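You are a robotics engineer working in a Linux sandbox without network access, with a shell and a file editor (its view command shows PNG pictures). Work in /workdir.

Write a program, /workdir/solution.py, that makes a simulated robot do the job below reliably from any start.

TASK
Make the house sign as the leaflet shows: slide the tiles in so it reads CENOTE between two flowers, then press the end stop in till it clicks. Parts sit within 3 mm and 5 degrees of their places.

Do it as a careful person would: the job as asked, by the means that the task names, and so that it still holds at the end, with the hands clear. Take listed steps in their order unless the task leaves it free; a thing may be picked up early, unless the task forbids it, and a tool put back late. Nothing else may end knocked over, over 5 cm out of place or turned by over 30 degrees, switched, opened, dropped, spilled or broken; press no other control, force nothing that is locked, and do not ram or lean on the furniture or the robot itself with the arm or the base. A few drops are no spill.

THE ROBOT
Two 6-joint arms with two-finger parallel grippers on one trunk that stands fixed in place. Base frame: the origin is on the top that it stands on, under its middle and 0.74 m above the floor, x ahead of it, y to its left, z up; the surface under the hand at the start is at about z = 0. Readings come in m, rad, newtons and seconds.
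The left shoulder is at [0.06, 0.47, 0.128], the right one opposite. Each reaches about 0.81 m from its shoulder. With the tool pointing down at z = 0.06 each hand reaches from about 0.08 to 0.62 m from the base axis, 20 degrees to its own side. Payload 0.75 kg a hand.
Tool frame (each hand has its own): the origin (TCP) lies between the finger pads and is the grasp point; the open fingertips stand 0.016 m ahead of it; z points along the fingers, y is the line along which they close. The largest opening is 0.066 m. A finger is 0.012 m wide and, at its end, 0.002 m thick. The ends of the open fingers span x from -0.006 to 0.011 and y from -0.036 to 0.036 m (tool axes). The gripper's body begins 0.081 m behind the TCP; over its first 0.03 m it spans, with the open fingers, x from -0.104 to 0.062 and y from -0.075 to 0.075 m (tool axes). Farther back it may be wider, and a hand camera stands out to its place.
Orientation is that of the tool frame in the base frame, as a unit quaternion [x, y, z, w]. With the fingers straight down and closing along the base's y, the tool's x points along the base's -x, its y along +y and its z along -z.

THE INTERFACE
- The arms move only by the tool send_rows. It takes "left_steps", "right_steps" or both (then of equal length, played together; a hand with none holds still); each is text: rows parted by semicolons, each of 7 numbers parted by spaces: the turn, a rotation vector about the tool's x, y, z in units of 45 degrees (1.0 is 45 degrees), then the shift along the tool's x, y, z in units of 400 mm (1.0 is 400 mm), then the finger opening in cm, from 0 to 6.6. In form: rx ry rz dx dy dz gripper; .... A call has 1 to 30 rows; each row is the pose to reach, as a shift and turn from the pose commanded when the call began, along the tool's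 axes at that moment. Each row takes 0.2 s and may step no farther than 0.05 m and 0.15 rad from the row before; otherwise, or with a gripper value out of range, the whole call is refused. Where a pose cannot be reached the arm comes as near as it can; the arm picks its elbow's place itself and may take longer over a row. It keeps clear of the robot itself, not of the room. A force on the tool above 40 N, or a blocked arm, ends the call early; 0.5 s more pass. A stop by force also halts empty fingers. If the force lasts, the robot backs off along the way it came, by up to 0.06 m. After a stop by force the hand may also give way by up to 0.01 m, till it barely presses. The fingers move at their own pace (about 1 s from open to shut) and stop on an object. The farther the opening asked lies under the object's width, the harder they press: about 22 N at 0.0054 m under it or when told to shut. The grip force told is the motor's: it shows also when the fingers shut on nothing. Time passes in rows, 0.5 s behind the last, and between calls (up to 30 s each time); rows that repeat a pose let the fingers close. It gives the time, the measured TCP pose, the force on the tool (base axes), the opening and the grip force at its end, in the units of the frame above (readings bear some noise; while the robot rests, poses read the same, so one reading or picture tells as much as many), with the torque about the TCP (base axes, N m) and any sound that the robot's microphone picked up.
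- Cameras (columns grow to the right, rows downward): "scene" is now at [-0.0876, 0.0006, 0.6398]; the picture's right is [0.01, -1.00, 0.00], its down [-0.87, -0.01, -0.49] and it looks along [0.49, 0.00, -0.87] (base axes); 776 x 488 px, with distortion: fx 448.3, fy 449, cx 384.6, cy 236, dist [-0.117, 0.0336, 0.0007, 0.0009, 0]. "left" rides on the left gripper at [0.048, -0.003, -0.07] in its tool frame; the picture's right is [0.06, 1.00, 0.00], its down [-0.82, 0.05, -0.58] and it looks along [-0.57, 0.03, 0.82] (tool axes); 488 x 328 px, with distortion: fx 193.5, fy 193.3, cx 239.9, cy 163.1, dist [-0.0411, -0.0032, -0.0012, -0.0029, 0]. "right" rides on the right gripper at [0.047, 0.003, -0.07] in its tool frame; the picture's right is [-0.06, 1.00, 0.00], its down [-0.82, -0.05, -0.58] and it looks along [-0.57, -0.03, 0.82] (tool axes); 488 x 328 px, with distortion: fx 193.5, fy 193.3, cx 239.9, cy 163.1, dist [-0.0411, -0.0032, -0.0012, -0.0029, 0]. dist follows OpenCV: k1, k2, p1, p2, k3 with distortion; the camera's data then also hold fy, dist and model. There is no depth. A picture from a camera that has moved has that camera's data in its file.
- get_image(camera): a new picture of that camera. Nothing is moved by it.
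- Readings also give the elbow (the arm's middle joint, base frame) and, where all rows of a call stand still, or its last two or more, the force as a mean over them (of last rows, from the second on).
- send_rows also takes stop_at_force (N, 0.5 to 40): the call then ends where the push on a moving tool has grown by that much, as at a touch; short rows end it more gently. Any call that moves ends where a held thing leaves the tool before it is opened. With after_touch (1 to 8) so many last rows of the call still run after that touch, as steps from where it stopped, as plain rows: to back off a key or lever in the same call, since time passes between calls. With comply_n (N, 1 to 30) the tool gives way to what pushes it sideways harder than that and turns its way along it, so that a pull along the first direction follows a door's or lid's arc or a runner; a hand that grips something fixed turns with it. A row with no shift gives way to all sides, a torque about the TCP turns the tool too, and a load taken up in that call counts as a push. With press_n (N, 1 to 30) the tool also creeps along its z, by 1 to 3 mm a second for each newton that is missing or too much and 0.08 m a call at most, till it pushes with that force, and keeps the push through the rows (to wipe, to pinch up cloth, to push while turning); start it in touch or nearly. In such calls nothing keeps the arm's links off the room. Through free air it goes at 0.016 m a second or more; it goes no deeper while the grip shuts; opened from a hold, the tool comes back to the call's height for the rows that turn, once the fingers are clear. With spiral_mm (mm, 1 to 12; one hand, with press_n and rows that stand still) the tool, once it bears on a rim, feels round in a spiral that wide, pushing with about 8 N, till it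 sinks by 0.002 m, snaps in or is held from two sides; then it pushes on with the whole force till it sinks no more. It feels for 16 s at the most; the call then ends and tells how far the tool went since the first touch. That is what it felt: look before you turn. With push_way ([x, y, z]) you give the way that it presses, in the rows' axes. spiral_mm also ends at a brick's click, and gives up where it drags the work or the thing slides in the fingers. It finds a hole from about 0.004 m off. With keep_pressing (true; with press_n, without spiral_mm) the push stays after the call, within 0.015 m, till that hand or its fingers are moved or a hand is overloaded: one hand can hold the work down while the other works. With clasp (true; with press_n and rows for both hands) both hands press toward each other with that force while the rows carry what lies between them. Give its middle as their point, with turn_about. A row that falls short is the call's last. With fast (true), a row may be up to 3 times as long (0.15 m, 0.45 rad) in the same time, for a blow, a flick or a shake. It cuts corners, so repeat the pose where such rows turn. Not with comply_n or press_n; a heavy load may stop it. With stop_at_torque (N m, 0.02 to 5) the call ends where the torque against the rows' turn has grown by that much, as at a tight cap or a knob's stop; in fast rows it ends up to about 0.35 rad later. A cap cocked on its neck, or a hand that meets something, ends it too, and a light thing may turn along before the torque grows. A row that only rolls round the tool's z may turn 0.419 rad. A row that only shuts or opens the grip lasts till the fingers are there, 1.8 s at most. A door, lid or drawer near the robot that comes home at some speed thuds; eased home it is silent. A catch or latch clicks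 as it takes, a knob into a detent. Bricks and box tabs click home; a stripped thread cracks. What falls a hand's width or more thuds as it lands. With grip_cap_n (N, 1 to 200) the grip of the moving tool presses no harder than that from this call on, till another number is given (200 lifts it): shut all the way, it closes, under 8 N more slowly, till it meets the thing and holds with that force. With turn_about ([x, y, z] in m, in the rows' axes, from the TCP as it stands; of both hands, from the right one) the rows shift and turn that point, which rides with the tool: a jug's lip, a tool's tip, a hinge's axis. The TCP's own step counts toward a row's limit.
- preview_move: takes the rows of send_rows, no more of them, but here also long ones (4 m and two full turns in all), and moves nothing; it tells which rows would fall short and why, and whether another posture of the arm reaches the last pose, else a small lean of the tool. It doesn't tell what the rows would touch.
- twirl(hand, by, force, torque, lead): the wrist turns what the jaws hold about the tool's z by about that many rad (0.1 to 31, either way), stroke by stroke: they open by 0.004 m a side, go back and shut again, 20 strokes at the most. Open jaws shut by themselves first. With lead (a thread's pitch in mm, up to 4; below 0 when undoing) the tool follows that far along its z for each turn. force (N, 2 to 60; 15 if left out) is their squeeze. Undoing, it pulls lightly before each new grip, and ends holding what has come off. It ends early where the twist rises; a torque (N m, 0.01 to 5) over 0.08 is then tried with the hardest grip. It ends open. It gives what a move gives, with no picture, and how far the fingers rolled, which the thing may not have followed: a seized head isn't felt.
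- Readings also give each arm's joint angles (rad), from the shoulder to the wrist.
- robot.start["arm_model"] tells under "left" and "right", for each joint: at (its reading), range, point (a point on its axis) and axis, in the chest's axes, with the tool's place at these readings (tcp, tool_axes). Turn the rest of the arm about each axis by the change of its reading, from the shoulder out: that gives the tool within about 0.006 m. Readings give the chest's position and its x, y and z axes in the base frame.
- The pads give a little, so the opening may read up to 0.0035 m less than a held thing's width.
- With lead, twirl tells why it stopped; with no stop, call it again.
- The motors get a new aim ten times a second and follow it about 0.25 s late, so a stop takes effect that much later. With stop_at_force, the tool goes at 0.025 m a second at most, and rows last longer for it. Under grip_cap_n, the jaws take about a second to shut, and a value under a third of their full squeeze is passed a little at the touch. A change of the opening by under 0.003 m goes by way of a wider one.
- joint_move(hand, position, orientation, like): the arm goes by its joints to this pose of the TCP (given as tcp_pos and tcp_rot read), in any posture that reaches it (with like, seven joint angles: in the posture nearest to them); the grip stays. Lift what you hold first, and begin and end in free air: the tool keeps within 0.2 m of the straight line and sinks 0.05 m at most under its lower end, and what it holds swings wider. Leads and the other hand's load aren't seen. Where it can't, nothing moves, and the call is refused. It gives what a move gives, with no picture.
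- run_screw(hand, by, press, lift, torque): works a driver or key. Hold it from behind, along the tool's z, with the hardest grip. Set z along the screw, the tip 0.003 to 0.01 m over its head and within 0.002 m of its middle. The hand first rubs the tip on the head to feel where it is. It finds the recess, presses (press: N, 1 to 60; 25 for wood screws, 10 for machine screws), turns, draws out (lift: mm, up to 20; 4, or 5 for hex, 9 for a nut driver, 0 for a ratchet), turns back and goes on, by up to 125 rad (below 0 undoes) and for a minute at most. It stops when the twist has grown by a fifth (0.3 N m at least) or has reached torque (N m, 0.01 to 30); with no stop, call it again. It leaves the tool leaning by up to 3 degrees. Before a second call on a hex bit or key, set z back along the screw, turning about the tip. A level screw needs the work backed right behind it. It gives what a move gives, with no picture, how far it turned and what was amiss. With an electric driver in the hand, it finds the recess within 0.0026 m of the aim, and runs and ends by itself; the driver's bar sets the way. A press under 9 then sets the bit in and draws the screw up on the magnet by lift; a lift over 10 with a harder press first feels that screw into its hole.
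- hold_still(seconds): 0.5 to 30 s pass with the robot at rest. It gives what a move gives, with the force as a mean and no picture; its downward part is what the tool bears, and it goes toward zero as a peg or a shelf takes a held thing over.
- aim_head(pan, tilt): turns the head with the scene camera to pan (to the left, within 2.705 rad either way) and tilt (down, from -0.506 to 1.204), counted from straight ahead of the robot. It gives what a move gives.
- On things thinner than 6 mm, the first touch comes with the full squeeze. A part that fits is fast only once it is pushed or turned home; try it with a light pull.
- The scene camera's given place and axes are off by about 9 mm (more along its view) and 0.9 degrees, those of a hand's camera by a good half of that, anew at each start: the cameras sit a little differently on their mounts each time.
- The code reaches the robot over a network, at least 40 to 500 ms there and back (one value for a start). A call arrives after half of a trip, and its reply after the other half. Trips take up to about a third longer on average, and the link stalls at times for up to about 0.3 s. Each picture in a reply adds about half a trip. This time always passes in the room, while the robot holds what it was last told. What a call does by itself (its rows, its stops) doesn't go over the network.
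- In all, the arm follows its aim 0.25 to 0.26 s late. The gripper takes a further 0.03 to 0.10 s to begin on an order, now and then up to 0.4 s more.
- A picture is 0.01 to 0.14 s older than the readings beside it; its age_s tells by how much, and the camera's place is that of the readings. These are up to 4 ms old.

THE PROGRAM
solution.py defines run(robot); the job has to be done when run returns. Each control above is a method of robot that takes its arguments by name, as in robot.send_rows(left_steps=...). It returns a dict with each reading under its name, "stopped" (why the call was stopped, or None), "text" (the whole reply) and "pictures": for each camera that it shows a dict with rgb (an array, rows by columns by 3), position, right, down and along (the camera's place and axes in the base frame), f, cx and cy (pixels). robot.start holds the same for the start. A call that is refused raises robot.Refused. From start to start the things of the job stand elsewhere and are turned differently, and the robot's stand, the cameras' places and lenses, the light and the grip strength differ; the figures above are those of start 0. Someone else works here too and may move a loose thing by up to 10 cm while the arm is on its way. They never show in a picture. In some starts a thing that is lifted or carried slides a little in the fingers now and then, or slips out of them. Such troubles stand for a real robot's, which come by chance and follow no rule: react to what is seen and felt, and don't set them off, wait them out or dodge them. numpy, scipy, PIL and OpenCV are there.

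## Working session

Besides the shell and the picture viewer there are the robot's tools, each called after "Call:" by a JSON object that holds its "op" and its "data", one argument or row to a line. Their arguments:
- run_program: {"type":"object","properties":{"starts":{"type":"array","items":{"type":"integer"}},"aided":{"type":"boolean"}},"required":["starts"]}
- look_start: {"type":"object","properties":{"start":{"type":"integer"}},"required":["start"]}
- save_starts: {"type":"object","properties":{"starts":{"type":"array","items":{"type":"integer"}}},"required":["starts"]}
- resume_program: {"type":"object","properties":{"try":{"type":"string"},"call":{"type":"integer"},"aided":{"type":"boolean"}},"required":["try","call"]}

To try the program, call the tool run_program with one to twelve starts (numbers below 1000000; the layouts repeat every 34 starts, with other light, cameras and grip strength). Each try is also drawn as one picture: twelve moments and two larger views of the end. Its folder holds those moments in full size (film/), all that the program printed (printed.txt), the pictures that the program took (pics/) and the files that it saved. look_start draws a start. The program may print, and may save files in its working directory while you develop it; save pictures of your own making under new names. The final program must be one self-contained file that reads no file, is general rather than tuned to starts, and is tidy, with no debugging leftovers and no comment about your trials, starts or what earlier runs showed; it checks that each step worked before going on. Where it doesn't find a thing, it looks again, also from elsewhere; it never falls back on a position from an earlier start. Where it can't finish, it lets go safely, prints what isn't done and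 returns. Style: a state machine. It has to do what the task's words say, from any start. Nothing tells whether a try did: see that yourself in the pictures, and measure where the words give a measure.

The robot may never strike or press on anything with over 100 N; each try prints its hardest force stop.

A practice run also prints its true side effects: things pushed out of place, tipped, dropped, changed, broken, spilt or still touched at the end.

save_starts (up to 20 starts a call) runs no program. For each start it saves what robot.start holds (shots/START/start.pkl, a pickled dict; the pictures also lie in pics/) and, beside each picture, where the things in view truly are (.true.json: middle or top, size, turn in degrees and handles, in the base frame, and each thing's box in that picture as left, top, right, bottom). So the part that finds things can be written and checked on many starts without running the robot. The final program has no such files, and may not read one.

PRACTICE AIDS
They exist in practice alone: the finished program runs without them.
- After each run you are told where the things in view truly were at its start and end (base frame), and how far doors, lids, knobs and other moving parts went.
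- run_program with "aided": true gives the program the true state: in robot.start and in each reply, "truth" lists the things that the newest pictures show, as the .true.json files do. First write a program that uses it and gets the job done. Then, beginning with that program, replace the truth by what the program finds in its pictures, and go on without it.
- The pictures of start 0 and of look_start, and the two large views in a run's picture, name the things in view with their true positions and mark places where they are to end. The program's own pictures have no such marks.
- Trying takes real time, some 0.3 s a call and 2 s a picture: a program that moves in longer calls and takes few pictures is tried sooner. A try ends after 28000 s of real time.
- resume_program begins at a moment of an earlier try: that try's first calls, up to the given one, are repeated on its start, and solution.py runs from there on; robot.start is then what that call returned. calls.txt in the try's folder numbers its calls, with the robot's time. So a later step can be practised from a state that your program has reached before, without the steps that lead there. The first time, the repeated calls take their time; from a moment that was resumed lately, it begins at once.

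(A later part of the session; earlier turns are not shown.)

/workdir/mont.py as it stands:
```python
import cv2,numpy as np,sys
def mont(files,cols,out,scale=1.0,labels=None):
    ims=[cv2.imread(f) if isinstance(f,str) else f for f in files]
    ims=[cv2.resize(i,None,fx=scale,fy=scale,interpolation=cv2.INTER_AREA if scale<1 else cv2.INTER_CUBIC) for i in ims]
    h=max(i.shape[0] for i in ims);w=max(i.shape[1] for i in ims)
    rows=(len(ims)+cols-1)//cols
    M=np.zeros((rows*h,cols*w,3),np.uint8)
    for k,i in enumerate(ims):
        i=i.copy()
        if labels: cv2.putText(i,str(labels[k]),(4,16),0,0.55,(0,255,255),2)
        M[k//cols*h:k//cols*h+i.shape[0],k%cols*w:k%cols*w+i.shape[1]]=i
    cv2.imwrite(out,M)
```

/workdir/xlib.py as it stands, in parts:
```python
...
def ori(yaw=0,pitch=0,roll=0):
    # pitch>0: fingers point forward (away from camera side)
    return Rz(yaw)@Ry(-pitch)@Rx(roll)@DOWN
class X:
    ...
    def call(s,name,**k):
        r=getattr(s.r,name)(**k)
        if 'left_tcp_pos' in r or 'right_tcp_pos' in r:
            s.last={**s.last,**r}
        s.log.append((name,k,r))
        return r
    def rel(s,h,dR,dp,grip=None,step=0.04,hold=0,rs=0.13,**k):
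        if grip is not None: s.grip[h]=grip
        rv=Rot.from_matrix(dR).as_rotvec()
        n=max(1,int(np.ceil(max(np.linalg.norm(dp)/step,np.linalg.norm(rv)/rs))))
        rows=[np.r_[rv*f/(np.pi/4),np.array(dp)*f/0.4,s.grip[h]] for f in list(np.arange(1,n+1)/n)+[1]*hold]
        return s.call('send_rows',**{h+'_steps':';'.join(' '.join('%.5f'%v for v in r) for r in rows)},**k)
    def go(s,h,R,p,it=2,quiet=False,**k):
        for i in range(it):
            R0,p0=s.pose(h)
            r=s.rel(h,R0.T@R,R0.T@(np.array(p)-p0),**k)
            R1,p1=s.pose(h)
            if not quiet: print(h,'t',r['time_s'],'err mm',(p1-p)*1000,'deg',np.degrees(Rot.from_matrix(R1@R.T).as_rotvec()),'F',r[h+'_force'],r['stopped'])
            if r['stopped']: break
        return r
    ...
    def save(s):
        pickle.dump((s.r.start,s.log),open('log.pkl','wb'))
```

View /workdir/v/a.png

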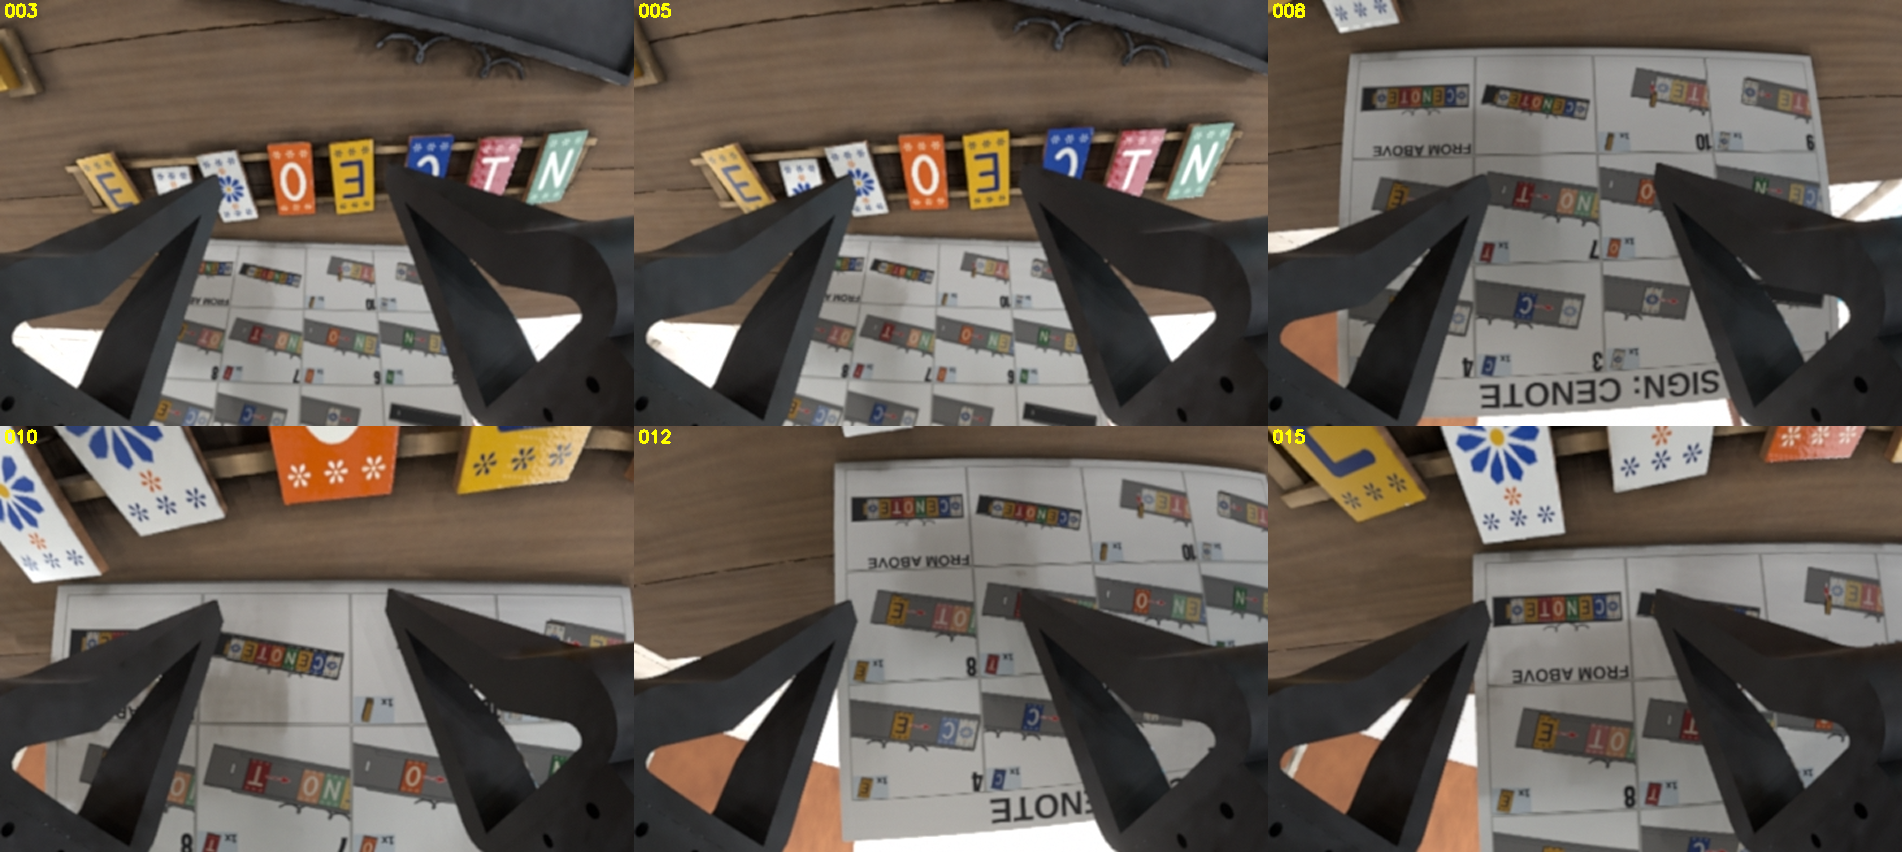

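View /workdir/v/b.png

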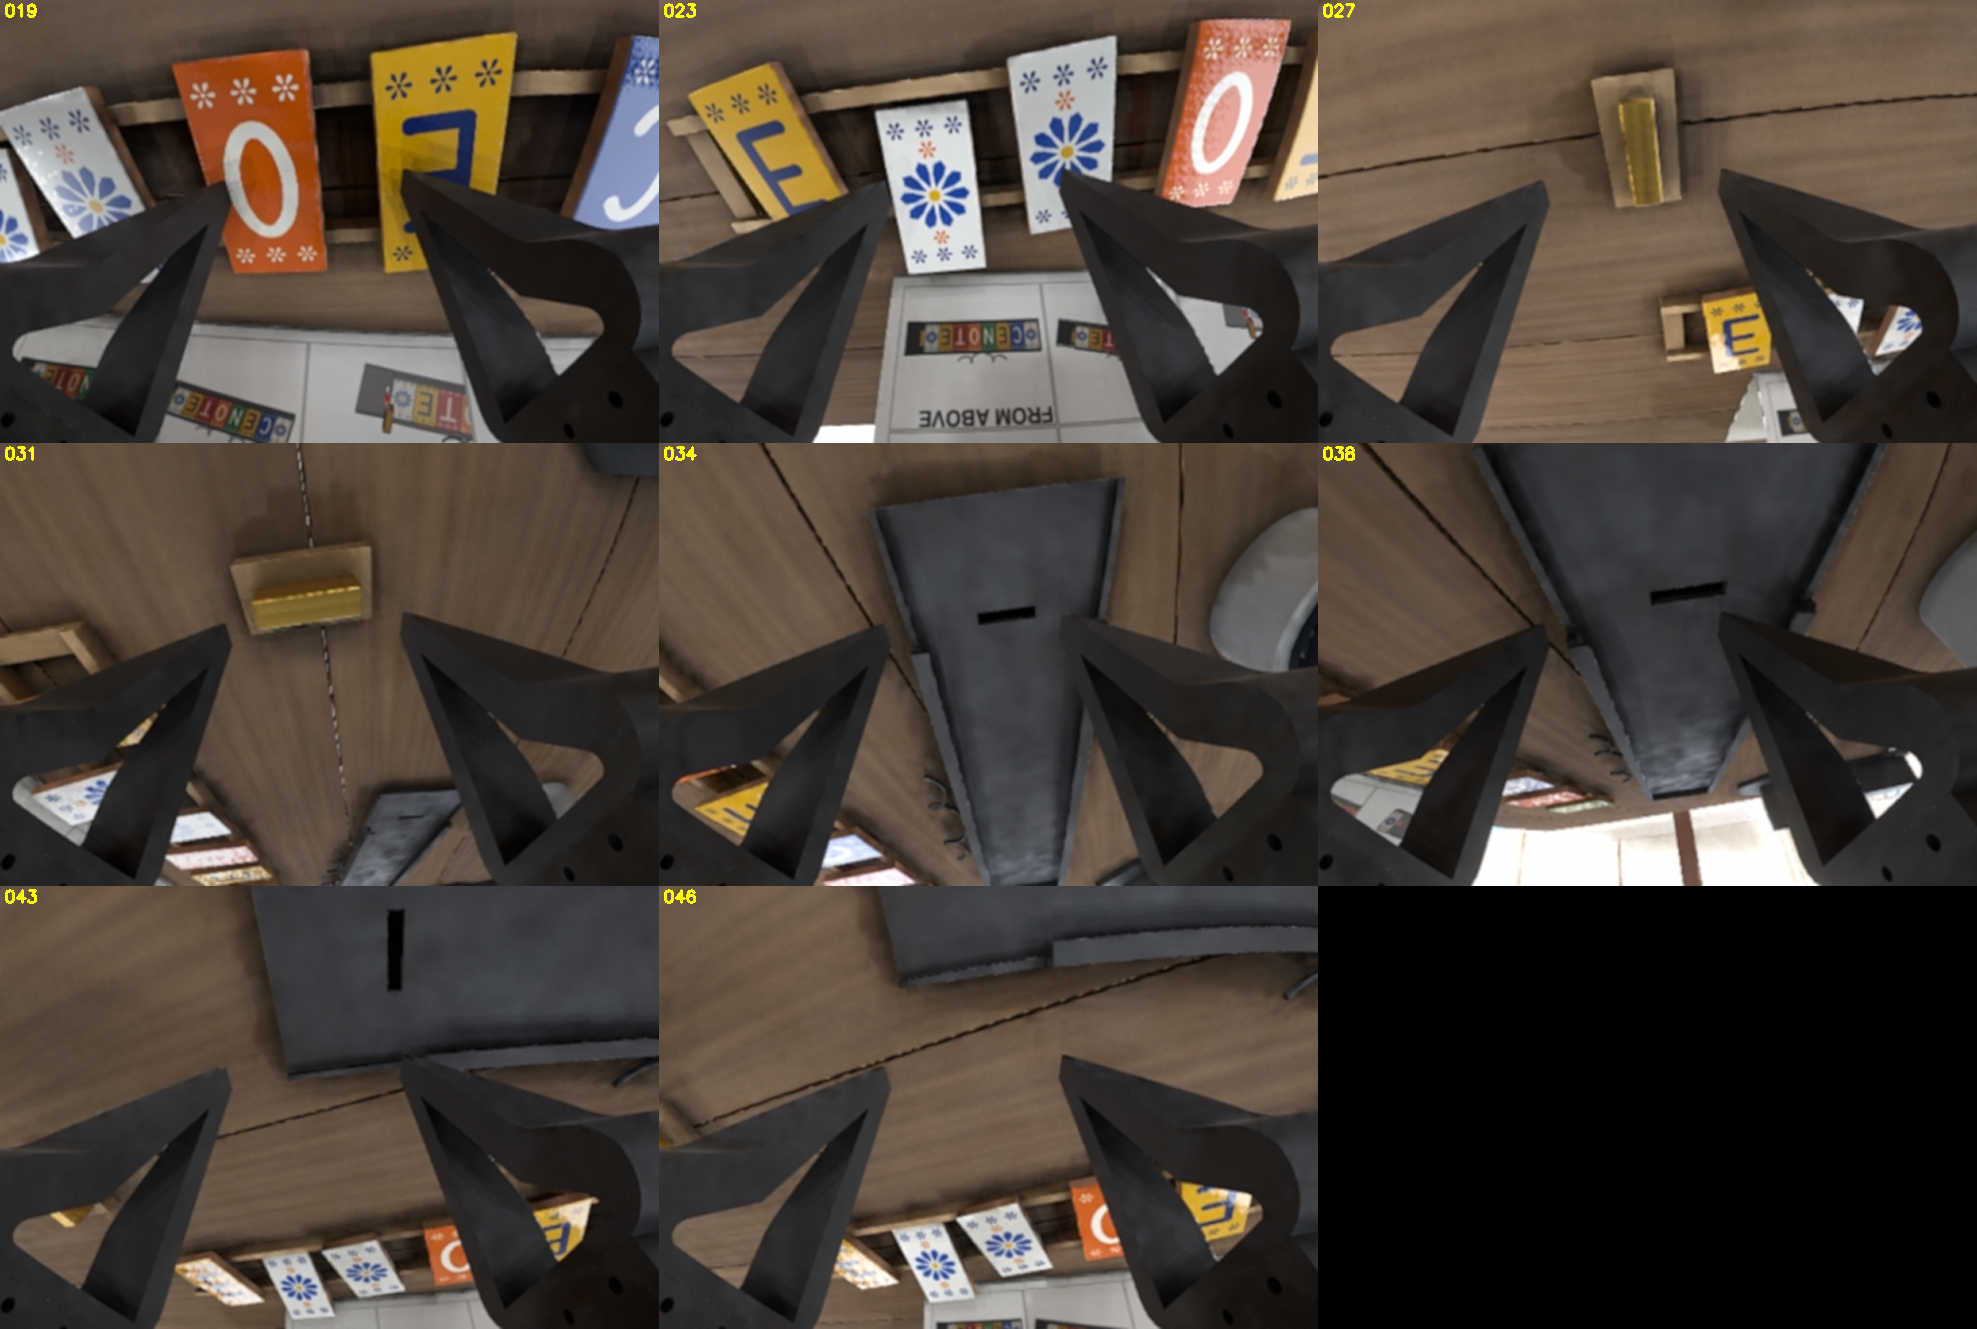

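```bash
cd /workdir; python3 -c "
from mont import *
P='runs/004_start0/pics/%03d_right.png'
def g(i,gam=0.6): return (255*(cv2.imread(P%i)/255.)**gam).astype(np.uint8)
a=cv2.resize(cv2.rotate(cv2.imread(P%12)[20:320,150:488],cv2.ROTATE_180),None,fx=2.8,fy=2.8,interpolation=cv2.INTER_CUBIC)
b=cv2.resize(g(34)[10:250,130:370],None,fx=3.6,fy=3.6,interpolation=cv2.INTER_CUBIC)
c=cv2.resize(g(46)[0:110,150:420],None,fx=3.5,fy=3.5,interpolation=cv2.INTER_CUBIC)
d=cv2.resize(g(38)[60:200,150:400],None,fx=3.7,fy=3.7,interpolation=cv2.INTER_CUBIC)
e=cv2.resize(g(31)[60:150,160:290],None,fx=5,fy=5,interpolation=cv2.INTER_CUBIC)
mont([a,b],2,'v/a.png'); mont([c,d,e],2,'v/b.png')
"
```

```text
(no output)
```

View /workdir/v/a.png

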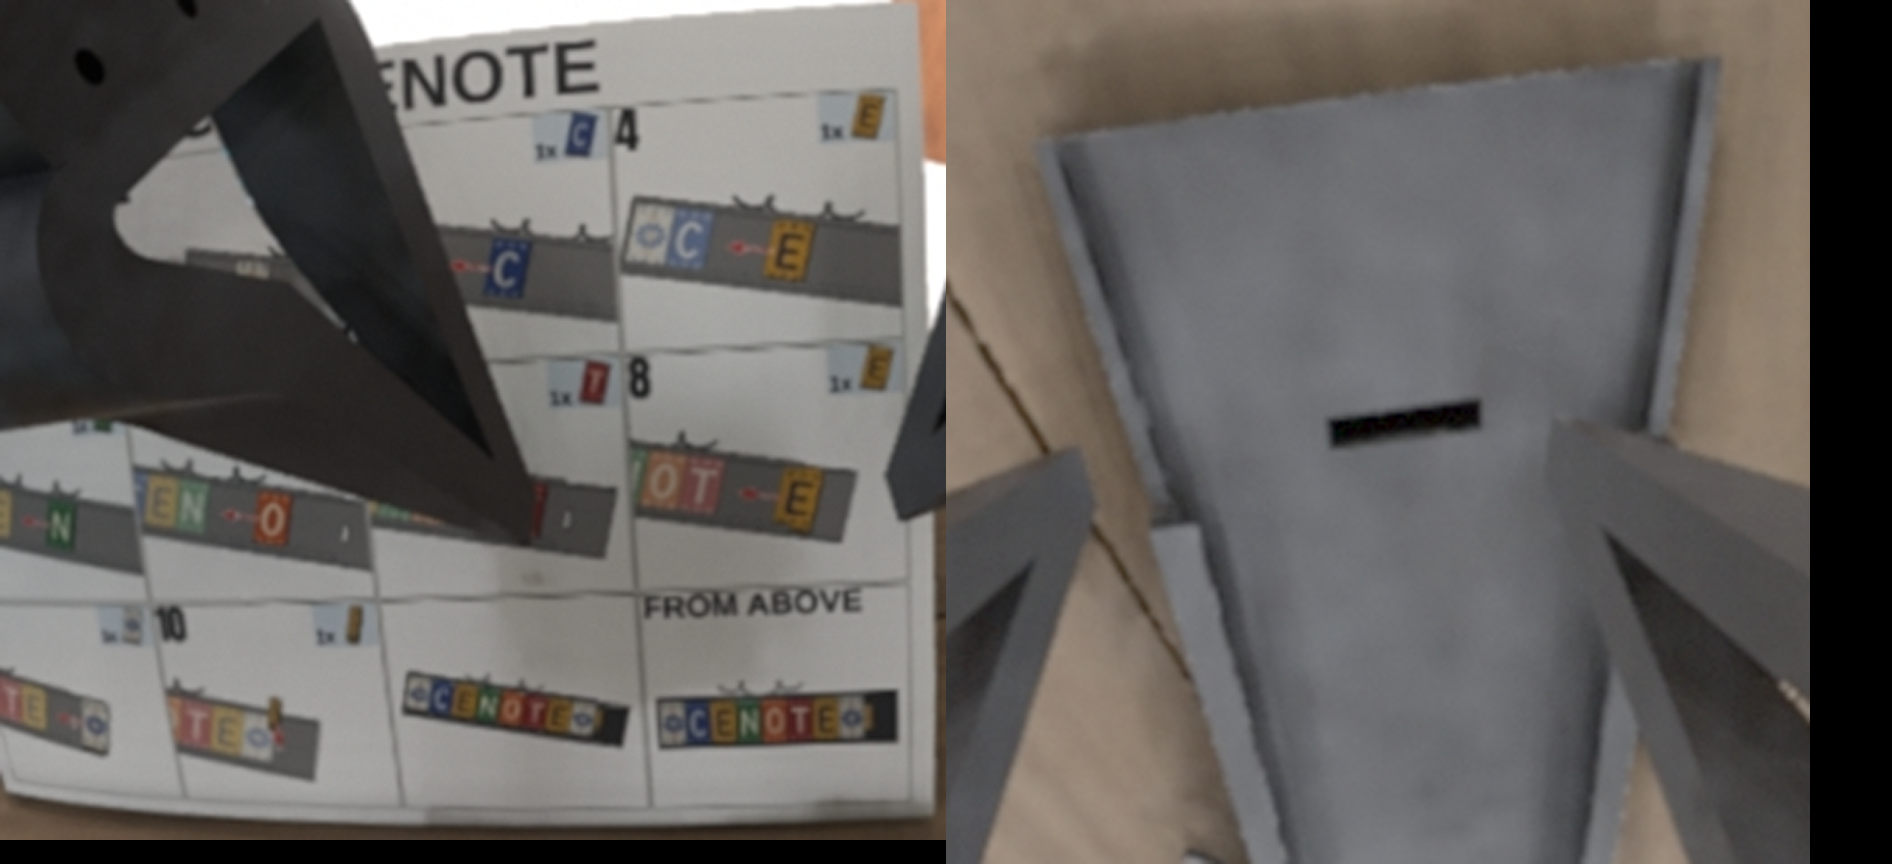

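View /workdir/v/b.png

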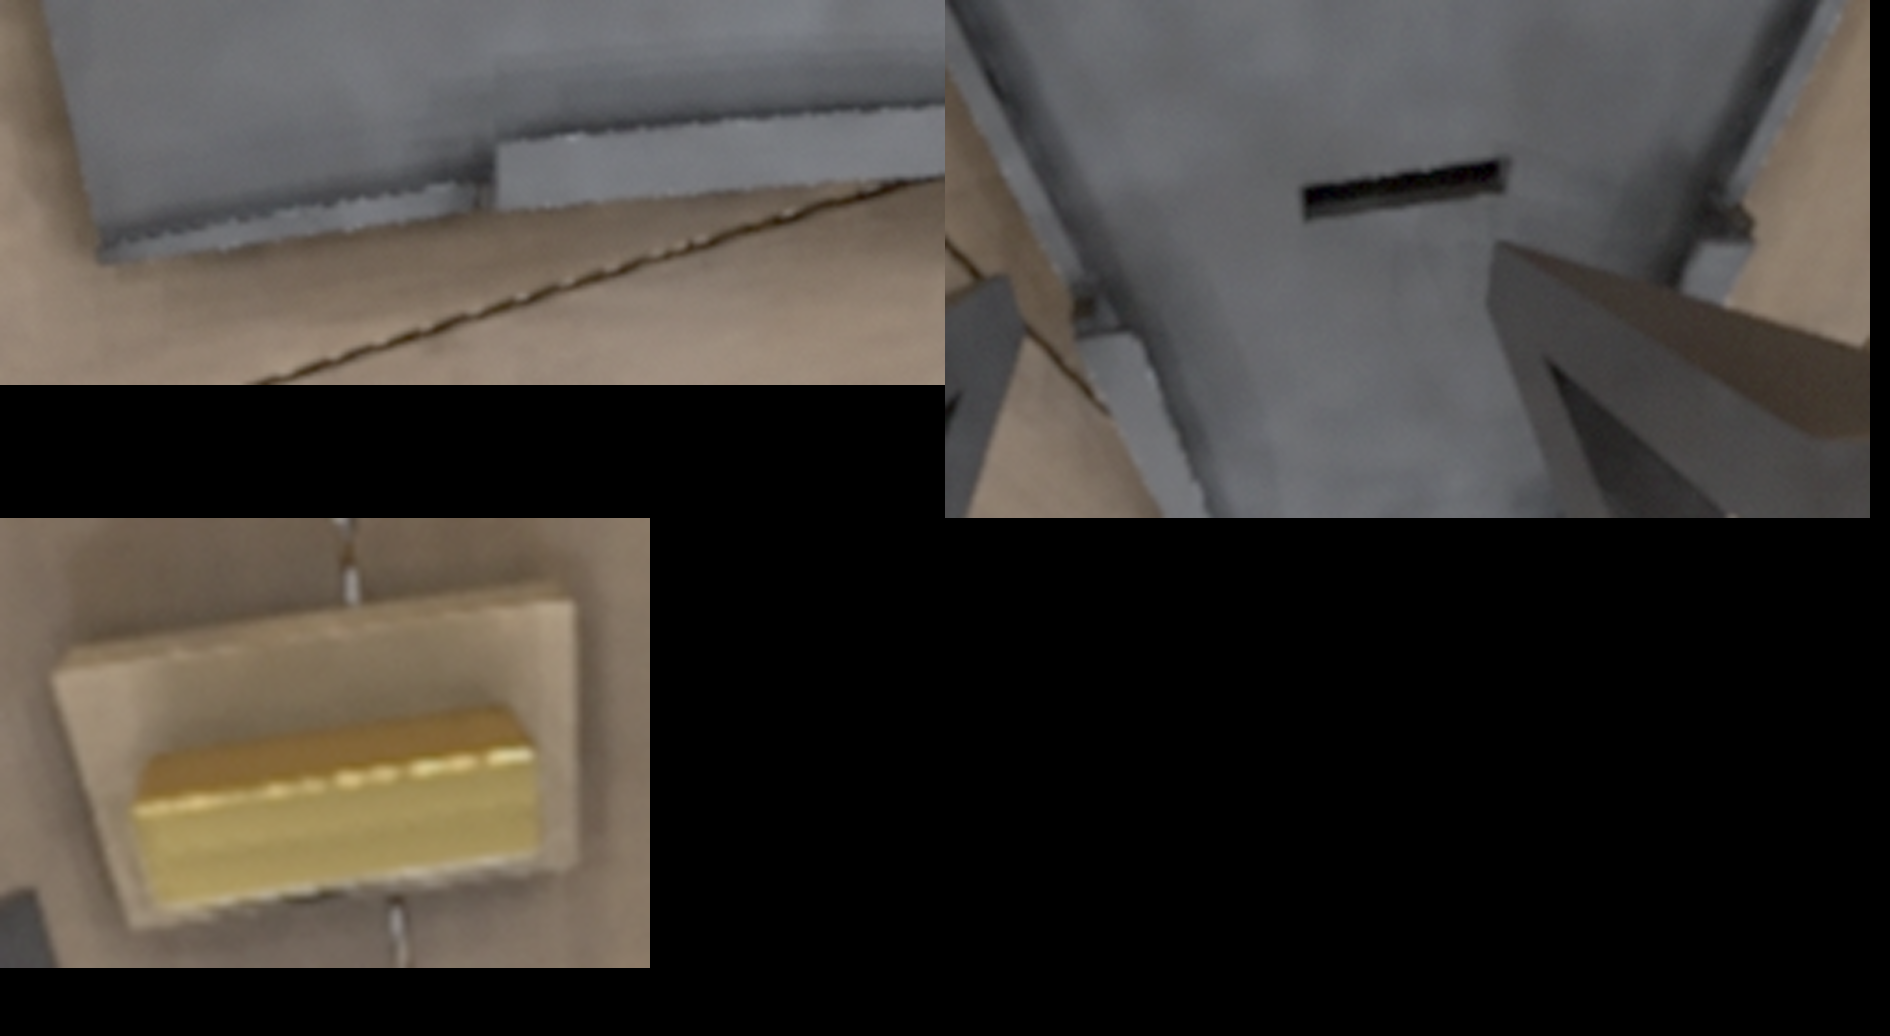

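```bash
cd /workdir; cat > kin.py <<'E'
import numpy as np
from scipy.spatial.transform import Rotation as Rot
J6=[0,1,3,4,5,6]
def rodr(v):
    t=np.sqrt(v[0]*v[0]+v[1]*v[1]+v[2]*v[2])
    if t<1e-12: return np.eye(3)
    x,y,z=v[0]/t,v[1]/t,v[2]/t
    K=np.array([[0,-z,y],[z,0,-x],[-y,x,0]])
    return np.eye(3)+np.sin(t)*K+(1-np.cos(t))*(K@K)
def logr(R): return Rot.from_matrix(R).as_rotvec()
class Kin:
    def __init__(s,start,h):
        m=start['arm_model'][h]
        c=np.array([0,0,0.128])
        s.q0=np.array(m['at'])[J6]; s.lim=np.array(m['range'])[J6]
        s.pt=np.array(m['point'])[J6]+c; ax=np.array(m['axis'])[J6]; s.ax=ax/np.linalg.norm(ax,axis=1)[:,None]
        s.p0=np.array(m['tcp'])+c; s.R0=Rot.from_matrix(np.array(m['tool_axes']).T).as_matrix()
    def fk(s,q,jac=False):
        R=np.eye(3);t=np.zeros(3);A=[];P=[]
        for i in range(6):
            A.append(R@s.ax[i]);P.append(R@s.pt[i]+t)
            Ri=rodr(s.ax[i]*(q[i]-s.q0[i]))
            t=t+R@(s.pt[i]-Ri@s.pt[i]);R=R@Ri
        p=R@s.p0+t;R=R@s.R0
        if not jac: return R,p
        A=np.array(A);P=np.array(P)
        return R,p,np.vstack([np.cross(A,p-P).T,A.T])
    def ik(s,R,p,q):
        q=np.array(q,float)
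        for i in range(40):
            R1,p1,J=s.fk(q,True); e=np.r_[p-p1,logr(R@R1.T)]
            if np.abs(e).max()<1e-6: break
            d=np.linalg.solve(J.T@J+1e-6*np.eye(6),J.T@e); q+=d*min(1,0.3/np.abs(d).max())
        return q
E
python3 - <<'E'
import sys; sys.path.insert(0,'/workdir')
from kin import *
import pickle
np.set_printoptions(precision=1,suppress=True,linewidth=200)
st,log=pickle.load(open('/workdir/runs/004_start0/log.pkl','rb'))
h='right';K=Kin(st,h)
def pose(r): return Rot.from_quat(r[h+'_tcp_rot']).as_matrix(),np.array(r[h+'_tcp_pos'])
Rc=None
for n,(name,k,r) in enumerate(log):
    if name!='send_rows' or h+'_steps' not in k: continue
    q=np.array(r[h+'_joint angles'])[J6]
    R,p=pose(r);Rk,pk=K.fk(q)
    row=np.array(k[h+'_steps'].split(';')[-1].split(),float)
    if Rc is None or n<5: Rc,pc=R,p
    else: pc=pc+Rc@row[3:6]*.4; Rc=Rc@rodr(row[:3]*np.pi/4)
    qc=K.ik(Rc,pc,q)
    J=K.fk(q,True)[2]; tau=J.T@np.r_[r[h+'_force'],r[h+'_moment']]
    print(n,'fk err',(pk-p)*1e3,np.degrees(logr(Rk@R.T)),'cmd-meas',(pc-p)*1e3,'dq',(qc-q)*1e3,'tau',tau, 'q',q)
E
```

```text
1 fk err [-0.5 -0.  -0.1] [-0.1  0.  -0.1] cmd-meas [0. 0. 0.] dq [-0.9 -4.   7.6  0.5 -5.6 -1.7] tau [ 0.6  0.2  1.1  0.3  1.7 -0. ] q [ 1.1  0.8  0.3 -0.   2.   1.1]
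3 fk err [ 0.1 -0.2 -0. ] [-0. -0. -0.] cmd-meas [0. 0. 0.] dq [  0.   16.4 -33.    0.3  16.8  -1.4] tau [ 0.7 -0.8  0.5  0.3  1.8 -0. ] q [ 1.1  0.9  0.2 -0.1  2.   1.1]
5 fk err [ 0.5 -0.2 -0.4] [-0.   0.1  0. ] cmd-meas [0.3 0.6 0.9] dq [   3.6  197.3 -399.5  -17.   196.6  -72.8] tau [-0.9  0.8  1.9 -0.1  2.8 -0. ] q [ 0.9  0.9  0.3 -0.3  1.7  0.8]
7 fk err [-0.1  0.3  0.8] [ 0.  -0.   0.1] cmd-meas [-5.2 -1.5 21.5] dq [  6.5 -59.1  43.1  -5.7 -13.7   4.5] tau [ 1.4 -0.6 -5.8 -0.3 -5.2  0. ] q [ 0.9  0.7  0.9 -0.4  1.2  1. ]
9 fk err [-0.2  0.6 -0.4] [0.1 0.  0.1] cmd-meas [-5.4 -4.1 19. ] dq [  1.5 -40.5   3.1  -2.2  16.9  -9.6] tau [ 1.2 -0.3 -5.  -0.2 -4.3 -0. ] q [ 0.7  0.4  1.2 -0.3  1.2  0.8]
11 fk err [ 0.  -0.1 -0.4] [-0.1  0.1  0. ] cmd-meas [-4.1 -0.3 14.4] dq [  9.1 -35.7  10.2 -10.    6.5   4.8] tau [ 1.   0.  -4.  -0.2 -2.7  0. ] q [ 0.8  0.4  1.5 -0.4  1.   0.9]
13 fk err [ 0.2 -0.1  0.1] [-0.  -0.1  0. ] cmd-meas [-5.1  2.  -0.6] dq [ 6.6  6.7 -9.3 11.  16.  -0.3] tau [-0.1  1.9  5.4 -0.1  4.  -0. ] q [ 1.   0.6  1.  -0.   1.6  1. ]
14 fk err [-0.1  0.1  0.3] [ 0.  -0.   0.1] cmd-meas [-4.3 -1.6 -4. ] dq [  2.  -35.9  85.7   6.1 -36.1  -3.3] tau [0.3 1.8 2.7 0.  3.1 0. ] q [0.9 1.1 0.3 0.  1.7 0.9]
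15 fk err [ 0.7 -0.1  0.3] [-0.  -0.1 -0. ] cmd-meas [-1.7  0.5 24.8] dq [  2.8 -88.2  91.2   3.2 -39.8  -5. ] tau [ 0.5 -0.4 -3.3  0.1 -4.9  0. ] q [0.9 1.1 0.4 0.  1.7 0.9]
17 fk err [-0.3 -0.   0.1] [-0.   0.1  0. ] cmd-meas [-1.9 -1.8 16.3] dq [  0.7 -40.7   9.9  -3.8   6.4   1. ] tau [ 0.3 -0.2 -4.8  0.  -3.3 -0.1] q [0.7 0.4 1.5 0.  1.2 0.7]
18 fk err [0.1 0.2 0.7] [ 0.1 -0.   0. ] cmd-meas [-3.  -0.8 12.6] dq [  6.7 -29.1   5.5  -9.8  13.6   7.4] tau [-0.4 -0.2 -3.8 -0.1 -2.8  0. ] q [0.7 0.4 1.5 0.  1.2 0.7]
20 fk err [-0.1 -0.5 -0.3] [-0.  0. -0.] cmd-meas [-2.6 -2.5  6.5] dq [  3.2 -29.9   1.8  -5.8  21.7   4.3] tau [ 0.3 -0.1 -3.5  0.2 -2.  -0. ] q [ 0.6 -0.2  2.4 -0.   1.   0.6]
21 fk err [ 0.1  0.2 -0. ] [ 0.  -0.2  0. ] cmd-meas [-2.5 -2.3  3.6] dq [  1.5 -13.6  -1.6  -5.7  24.7   7.5] tau [ 0.3 -0.5 -2.7  0.1 -1.  -0. ] q [ 0.6 -0.2  2.4  0.   0.9  0.6]
23 fk err [-0.2  0.1 -0.3] [-0.   0.1  0. ] cmd-meas [-4.3 -2.4  1.3] dq [ 5.1 -8.4  1.6 -4.3 23.4 -0.6] tau [-0.2 -0.4  0.4 -0.2  0.1 -0. ] q [ 0.7 -0.2  2.4 -0.   1.  -0.9]
24 fk err [0.3 0.4 0.3] [ 0.2 -0.  -0. ] cmd-meas [-5.4 -2.8  0.4] dq [ 7.1 -4.5  3.8 -3.9 26.7  9.1] tau [ 0.  -0.7  0.1 -0.1  0.2 -0. ] q [ 0.7 -0.2  2.4  0.   0.9 -0.9]
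26 fk err [-0.1  0.1  0.2] [ 0.1 -0.   0. ] cmd-meas [-7.1  3.   1.6] dq [ 13.9  10.  -21.1   8.8  27.1  11.8] tau [ 0.1  0.9  4.4 -0.2  2.4 -0.1] q [ 1.3  0.4  1.7  0.   1.1 -0.1]
27 fk err [-0.   0.1  0.2] [0.1 0.  0.1] cmd-meas [-6.3  0.6  1.5] dq [10.3 -0.  -4.5  8.9 13.8  0.7] tau [-0.2  1.1  4.6 -0.   2.6  0. ] q [ 1.3  0.4  1.6  0.   1.2 -0.1]
29 fk err [-0.5 -0.1 -0.2] [-0.1 -0.   0.2] cmd-meas [-4.1  0.2 13.8] dq [  2.2 -39.3  12.2  21.7   0.5  -7.3] tau [ 0.7  0.9 -3.9  0.1 -2.4 -0.1] q [ 1.3  0.3  1.9  0.   0.6 -0.1]
30 fk err [ 0.  -0.  -0.1] [-0.  -0.1 -0.1] cmd-meas [-4.1  0.6 13.9] dq [  4.8 -35.3   3.1  16.   13.5  -2.8] tau [ 0.3  0.8 -3.7 -0.  -2.1 -0.1] q [ 1.3  0.3  1.9  0.1  0.6 -0.1]
32 fk err [-0.3  0.1  0.4] [-0.   0.1  0. ] cmd-meas [-3.9 -0.4  1.1] dq [ 2.4  2.1 -6.2 12.3 17.9  3. ] tau [ 0.3  1.2  4.5 -0.   2.3 -0.1] q [1.2 0.3 1.7 0.  1.1 1.4]
33 fk err [ 0.7 -0.4 -0.2] [-0.1 -0.1 -0.1] cmd-meas [-3.9  0.1  0.1] dq [ 5.7  3.8 -7.2 11.7 16.2  0.9] tau [ 0.3  0.7  4.3  0.1  2.4 -0.1] q [1.2 0.3 1.7 0.  1.1 1.4]
34 fk err [ 0.7 -0.3  0.2] [ 0.1 -0.1 -0.1] cmd-meas [-3.8  0.4  0.3] dq [ 7.6  3.6 -5.8  7.4 13.1  1.7] tau [-0.2  0.5  3.9 -0.1  2.4  0. ] q [1.2 0.3 1.7 0.  1.1 1.4]
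36 fk err [-0.7 -0.1 -0.2] [-0. -0.  0.] cmd-meas [-3.  -0.1  0. ] dq [ 2.4  2.6 -4.8  5.9 11.8 -3.5] tau [0.  0.9 4.4 0.1 2.4 0.1] q [1.1 0.4 1.6 0.  1.1 1.3]
37 fk err [-0.1  0.   0.3] [-0.  -0.  -0.1] cmd-meas [-2.7 -0.8  0.4] dq [ 2.2  0.2 -0.5  5.8 10.  -8.7] tau [-0.1  1.1  4.5  0.1  2.4  0. ] q [1.1 0.4 1.6 0.  1.1 1.3]
39 fk err [-0.   0.1  0.1] [ 0.1 -0.1  0. ] cmd-meas [-3.3 -0.9 10.8] dq [ 10.6  -7.  -31.6 -10.3  31.2   1.8] tau [-0.   1.8  0.9 -0.1 -1.3  0. ] q [ 0.3 -0.5  1.8  0.   1.8  0.3]
```

```bash
cd /workdir; cat > e2.py <<'E'
def run(robot):
    x=X(robot)
    try:
        h='right'
        x.go('left',ori(0),[0.25,0.45,0.3],it=1,quiet=True)
        for P in ([0.3,-0.2,0.12],[0.4,-0.05,0.12],[0.22,-0.33,0.12]):
            r=x.call('joint_move',hand=h,position=P,orientation=[0,1,0,0]); print(r['text'])
            for t in (0.5,0.5,1,2,4,8): x.call('hold_still',seconds=t)
            I=np.eye(3)
            for ax in (2,0,1):
                for sg,n in ((-1,8),(1,10),(-1,2)):
                    for i in range(n):
                        x.rel(h,I,I[ax]*0.004*sg)
                x.call('hold_still',seconds=3)
            for ax in (0,1,2):
                for sg,n in ((-1,3),(1,6),(-1,3)):
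                    for i in range(n):
                        x.rel(h,Rot.from_rotvec(I[ax]*0.012*sg).as_matrix(),np.zeros(3))
        r=x.call('preview_move',right_steps='0 0 0 -0.9 0 0 6.6'); print(r['text'],r.keys())
        r=x.rel(h,I,[0,0,0.15],stop_at_force=5); print(r['text'])
        x.call('hold_still',seconds=1)
        r=x.rel(h,I,[0,0,0.0]); print(r['text'])
        r=x.rel(h,I,[0,0,-0.05]); print(r['text'])
        r=x.rel(h,I,[0,0,0.0],grip=0); print(r['text'])
    finally:
        x.save()
E
cat xlib.py e2.py > solution.py
```

```text
(no output)
```

Call:
{"op": "run_program", "data": {
  "starts": [0],
  "aided": true
}}

```text
start 0: the program ran to its end; ended at 409 s after 325 calls; force stops 0; side effects: none; picture: runs/005_start0/film.png
truly, at the start (base frame, m): iron sign frame middle [0.22, 0.114, 0.01], turned -102.0 degrees; flower tile middle [0.41, -0.122, 0.016], turned -85.0 degrees; letter tile middle [0.405, 0.12, 0.016], turned -90.0 degrees; letter tile middle [0.404, -0.272, 0.016], turned 97.0 degrees; letter tile middle [0.405, 0.283, 0.016], turned -85.0 degrees; letter tile middle [0.405, -0.04, 0.016], turned -90.0 degrees; letter tile middle [0.41, 0.201, 0.016], turned 91.0 degrees; letter tile middle [0.406, 0.033, 0.016], turned -85.0 degrees; flower tile middle [0.428, -0.194, 0.015], turned -90.0 degrees; end stop middle [0.25, -0.33, 0.017], turned -90.0 degrees; leaflet middle [0.612, -0.042, 0.133], turned -96.0 degrees
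truly, at the end (base frame, m): iron sign frame middle [0.22, 0.114, 0.01], turned -102.0 degrees; flower tile middle [0.41, -0.122, 0.016], turned -85.0 degrees; letter tile middle [0.405, 0.12, 0.016], turned -90.0 degrees; letter tile middle [0.404, -0.272, 0.016], turned 97.0 degrees; letter tile middle [0.405, 0.283, 0.016], turned -85.0 degrees; letter tile middle [0.405, -0.04, 0.016], turned -90.0 degrees; letter tile middle [0.41, 0.201, 0.016], turned 91.0 degrees; letter tile middle [0.406, 0.033, 0.016], turned -85.0 degrees; flower tile middle [0.428, -0.194, 0.015], turned -90.0 degrees; end stop middle [0.25, -0.33, 0.017], turned -90.0 degrees
 0.001]
left_force: [-0.1, 0.5, -0.3]
left_mean force: [0.12, 0.07, -0.09]
left_moment: [0.02, 0.02, 0.02]
left_finger_gap: 0.066
left_gripper_force: 0.1
left_joint angles: [0.098, -0.525, 0.0, 1.817, 0.005, 1.848, 0.103]
left_elbow: [-0.04, 0.4785, 0.4181]
right_tcp_pos: [0.2187, -0.3316, 0.1129]
right_tcp_rot: [0.002, 1.0, -0.006, -0.006]
right_force: [0.0, -1.1, -4.9]
right_mean force: [-0.2, -0.76, -5.47]
right_moment: [0.31, -0.23, -0.04]
right_finger_gap: 0.0659
right_gripper_force: 0.0
right_joint angles: [0.719, -0.403, 0.0, 2.367, -0.002, 1.197, 0.723]
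right_elbow: [0.0155, -0.513, 0.4293]
right joints allow a turn about the tool's z of: [2.269, -3.665]
chest position: [-0.0002, 0.0, 0.1281]
chest axes: [[1.0, 0.0, 0.0], [0.0, 1.0, 0.0], [0.0, 0.0, 1.0]]
head pan, tilt: [0.009, 1.056]
time_s: 407.2
left_tcp_pos: [0.249, 0.4504, 0.3003]
left_tcp_rot: [-0.003, 1.0, -0.002, 0.001]
left_force: [-0.5, 0.7, -0.5]
left_moment: [-0.01, 0.03, 0.0]
left_finger_gap: 0.066
left_gripper_force: 0.0
left_joint angles: [0.098, -0.525, 0.0, 1.817, 0.005, 1.848, 0.103]
left_elbow: [-0.04, 0.4785, 0.4181]
right_tcp_pos: [0.2178, -0.3317, 0.1591]
right_tcp_rot: [0.001, 1.0, -0.011, -0.01]
right_force: [0.7, 1.9, -6.9]
right_moment: [0.26, -0.19, -0.02]
right_finger_gap: 0.0659
right_gripper_force: 0.1
right_joint angles: [0.721, -0.45, 0.0, 2.239, -0.002, 1.382, 0.721]
right_elbow: [0.0005, -0.5185, 0.4241]
right joints allow a turn about the tool's z of: [2.269, -3.665]
chest position: [-0.0002, 0.0, 0.1281]
chest axes: [[1.0, 0.0, 0.0], [0.0, 1.0, 0.0], [0.0, 0.0, 1.0]]
head pan, tilt: [0.009, 1.056]
time_s: 409.0
left_tcp_pos: [0.249, 0.4504, 0.3003]
left_tcp_rot: [-0.003, 1.0, -0.002, 0.001]
left_force: [-0.2, -0.5, 0.2]
left_mean force: [0.3, -0.1, 0.12]
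left_moment: [-0.01, -0.02, 0.03]
left_finger_gap: 0.066
left_gripper_force: 0.1
left_joint angles: [0.098, -0.525, 0.0, 1.817, 0.005, 1.848, 0.103]
left_elbow: [-0.04, 0.4785, 0.4181]
right_tcp_pos: [0.2185, -0.332, 0.1611]
right_tcp_rot: [0.0, 1.0, -0.01, -0.01]
right_force: [5.3, 2.1, -6.7]
right_mean force: [2.83, 2.32, -6.82]
right_moment: [0.2, -0.11, 0.02]
right_finger_gap: 0.0002
right_gripper_force: 17.3
right_joint angles: [0.717, -0.45, 0.0, 2.234, 0.0, 1.389, 0.716]
right_elbow: [0.0005, -0.5185, 0.4241]
right joints allow a turn about the tool's z of: [2.269, -3.665]
chest position: [-0.0002, 0.0, 0.1281]
chest axes: [[1.0, 0.0, 0.0], [0.0, 1.0, 0.0], [0.0, 0.0, 1.0]]
head pan, tilt: [0.009, 1.056]
```

```bash
cd /workdir; ls runs; cat runs/*5_start0/printed.txt | grep -v -e left_ -e chest -e head -e elbow
```

```text
002_start1
004_start0
005_start0
time_s: 4.1
right_tcp_pos: [0.2989, -0.1992, 0.1072]
right_tcp_rot: [0.001, 1.0, -0.014, -0.011]
right_force: [8.9, 12.6, -0.4]
right_moment: [-0.19, 0.32, -0.04]
right_finger_gap: 0.0659
right_gripper_force: 0.0
right_joint angles: [0.848, 0.105, 0.0, 1.854, 0.0, 1.222, 0.85]
time_s: 137.1
right_tcp_pos: [0.3994, -0.0523, 0.113]
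right_tcp_rot: [0.0, 1.0, -0.004, -0.004]
right_force: [-15.0, -18.8, -5.3]
right_moment: [0.36, -0.17, 0.01]
right_finger_gap: 0.0659
right_gripper_force: 0.1
right_joint angles: [0.888, 0.71, 0.0, 0.874, 0.002, 1.569, 0.887]
time_s: 271.1
right_tcp_pos: [0.2199, -0.3298, 0.1159]
right_tcp_rot: [-0.001, 1.0, -0.01, -0.009]
right_force: [8.5, 9.3, 0.8]
right_moment: [-0.21, 0.28, 0.01]
right_finger_gap: 0.0659
right_gripper_force: 0.0
right_joint angles: [0.723, -0.393, 0.0, 2.349, -0.003, 1.213, 0.721]
every row is in reach dict_keys(['stopped', 'text', 'every row is in reach', 'truth', 'pictures'])
time_s: 403.1
right_tcp_pos: [0.2183, -0.3317, 0.1123]
right_tcp_rot: [0.002, 1.0, -0.007, -0.006]
right_force: [-0.5, -2.0, -6.1]
right_moment: [0.33, -0.22, -0.05]
right_finger_gap: 0.0659
right_gripper_force: 0.1
right_joint angles: [0.719, -0.403, 0.0, 2.368, -0.002, 1.196, 0.723]
right joints allow a turn about the tool's z of: [2.269, -3.665]
stopped in row 1 (right hand): the force on the tool changed by as much as was asked; the commanded pose now lies on the row's line, as far along as the tool got
time_s: 406.0
right_tcp_pos: [0.2187, -0.3316, 0.1129]
right_tcp_rot: [0.002, 1.0, -0.006, -0.006]
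right_force: [0.0, -1.1, -4.9]
right_mean force: [-0.2, -0.76, -5.47]
right_moment: [0.31, -0.23, -0.04]
right_finger_gap: 0.0659
right_gripper_force: 0.0
right_joint angles: [0.719, -0.403, 0.0, 2.367, -0.002, 1.197, 0.723]
right joints allow a turn about the tool's z of: [2.269, -3.665]
time_s: 407.2
right_tcp_pos: [0.2178, -0.3317, 0.1591]
right_tcp_rot: [0.001, 1.0, -0.011, -0.01]
right_force: [0.7, 1.9, -6.9]
right_moment: [0.26, -0.19, -0.02]
right_finger_gap: 0.0659
right_gripper_force: 0.1
right_joint angles: [0.721, -0.45, 0.0, 2.239, -0.002, 1.382, 0.721]
right joints allow a turn about the tool's z of: [2.269, -3.665]
time_s: 409.0
right_tcp_pos: [0.2185, -0.332, 0.1611]
right_tcp_rot: [0.0, 1.0, -0.01, -0.01]
right_force: [5.3, 2.1, -6.7]
right_mean force: [2.83, 2.32, -6.82]
right_moment: [0.2, -0.11, 0.02]
right_finger_gap: 0.0002
right_gripper_force: 17.3
right_joint angles: [0.717, -0.45, 0.0, 2.234, 0.0, 1.389, 0.716]
right joints allow a turn about the tool's z of: [2.269, -3.665]
```

```bash
cd /workdir; cat > a2.py <<'E'
from kin import *
import pickle
np.set_printoptions(precision=1,suppress=True,linewidth=200)
st,log=pickle.load(open('/workdir/runs/005_start0/log.pkl','rb'))
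h='right';K=Kin(st,h)
def pose(r): return Rot.from_quat(r[h+'_tcp_rot']).as_matrix(),np.array(r[h+'_tcp_pos'])
f=lambda v,w=6,d=1:' '.join(f'{a:{w}.{d}f}' for a in v)
out=[]
for n,(name,k,r) in enumerate(log[1:-5]):
    q=np.array(r[h+'_joint angles'])[J6]
    R,p=pose(r); q=K.ik(R,p,q)
    if name=='joint_move': Rc,pc=Rot.from_quat(k['orientation']).as_matrix(),np.array(k['position']);P0=pc.copy();qc0=K.ik(Rc,pc,q)
    elif name=='send_rows':
        row=np.array(k[h+'_steps'].split(';')[-1].split(),float)
        pc=pc+Rc@row[3:6]*.4; Rc=Rc@rodr(row[:3]*np.pi/4)
    qc=K.ik(Rc,pc,q)
    J=K.fk(q,True)[2]; tau=J.T@np.r_[r[h+'_force'],r[h+'_moment']]
    out.append(f"{n:3d} {name[:4]} {r['time_s']:5.1f} c{f((pc-P0)*1e3,4,0)} m{f((p-P0)*1e3,5)} qc{f((qc-qc0)*1e3,4,0)} dq{f((qc-q)*1e3,5)} tau{f(tau,4)}")
for i in list(range(0,70))+list(range(106,134)): print(out[i])
E
python3 a2.py
```

```text
Traceback (most recent call last):
  File "/workdir/a2.py", line 10, in <module>
    q=np.array(r[h+'_joint angles'])[J6]
               ~^^^^^^^^^^^^^^^^^^^
KeyError: 'right_joint angles'
```

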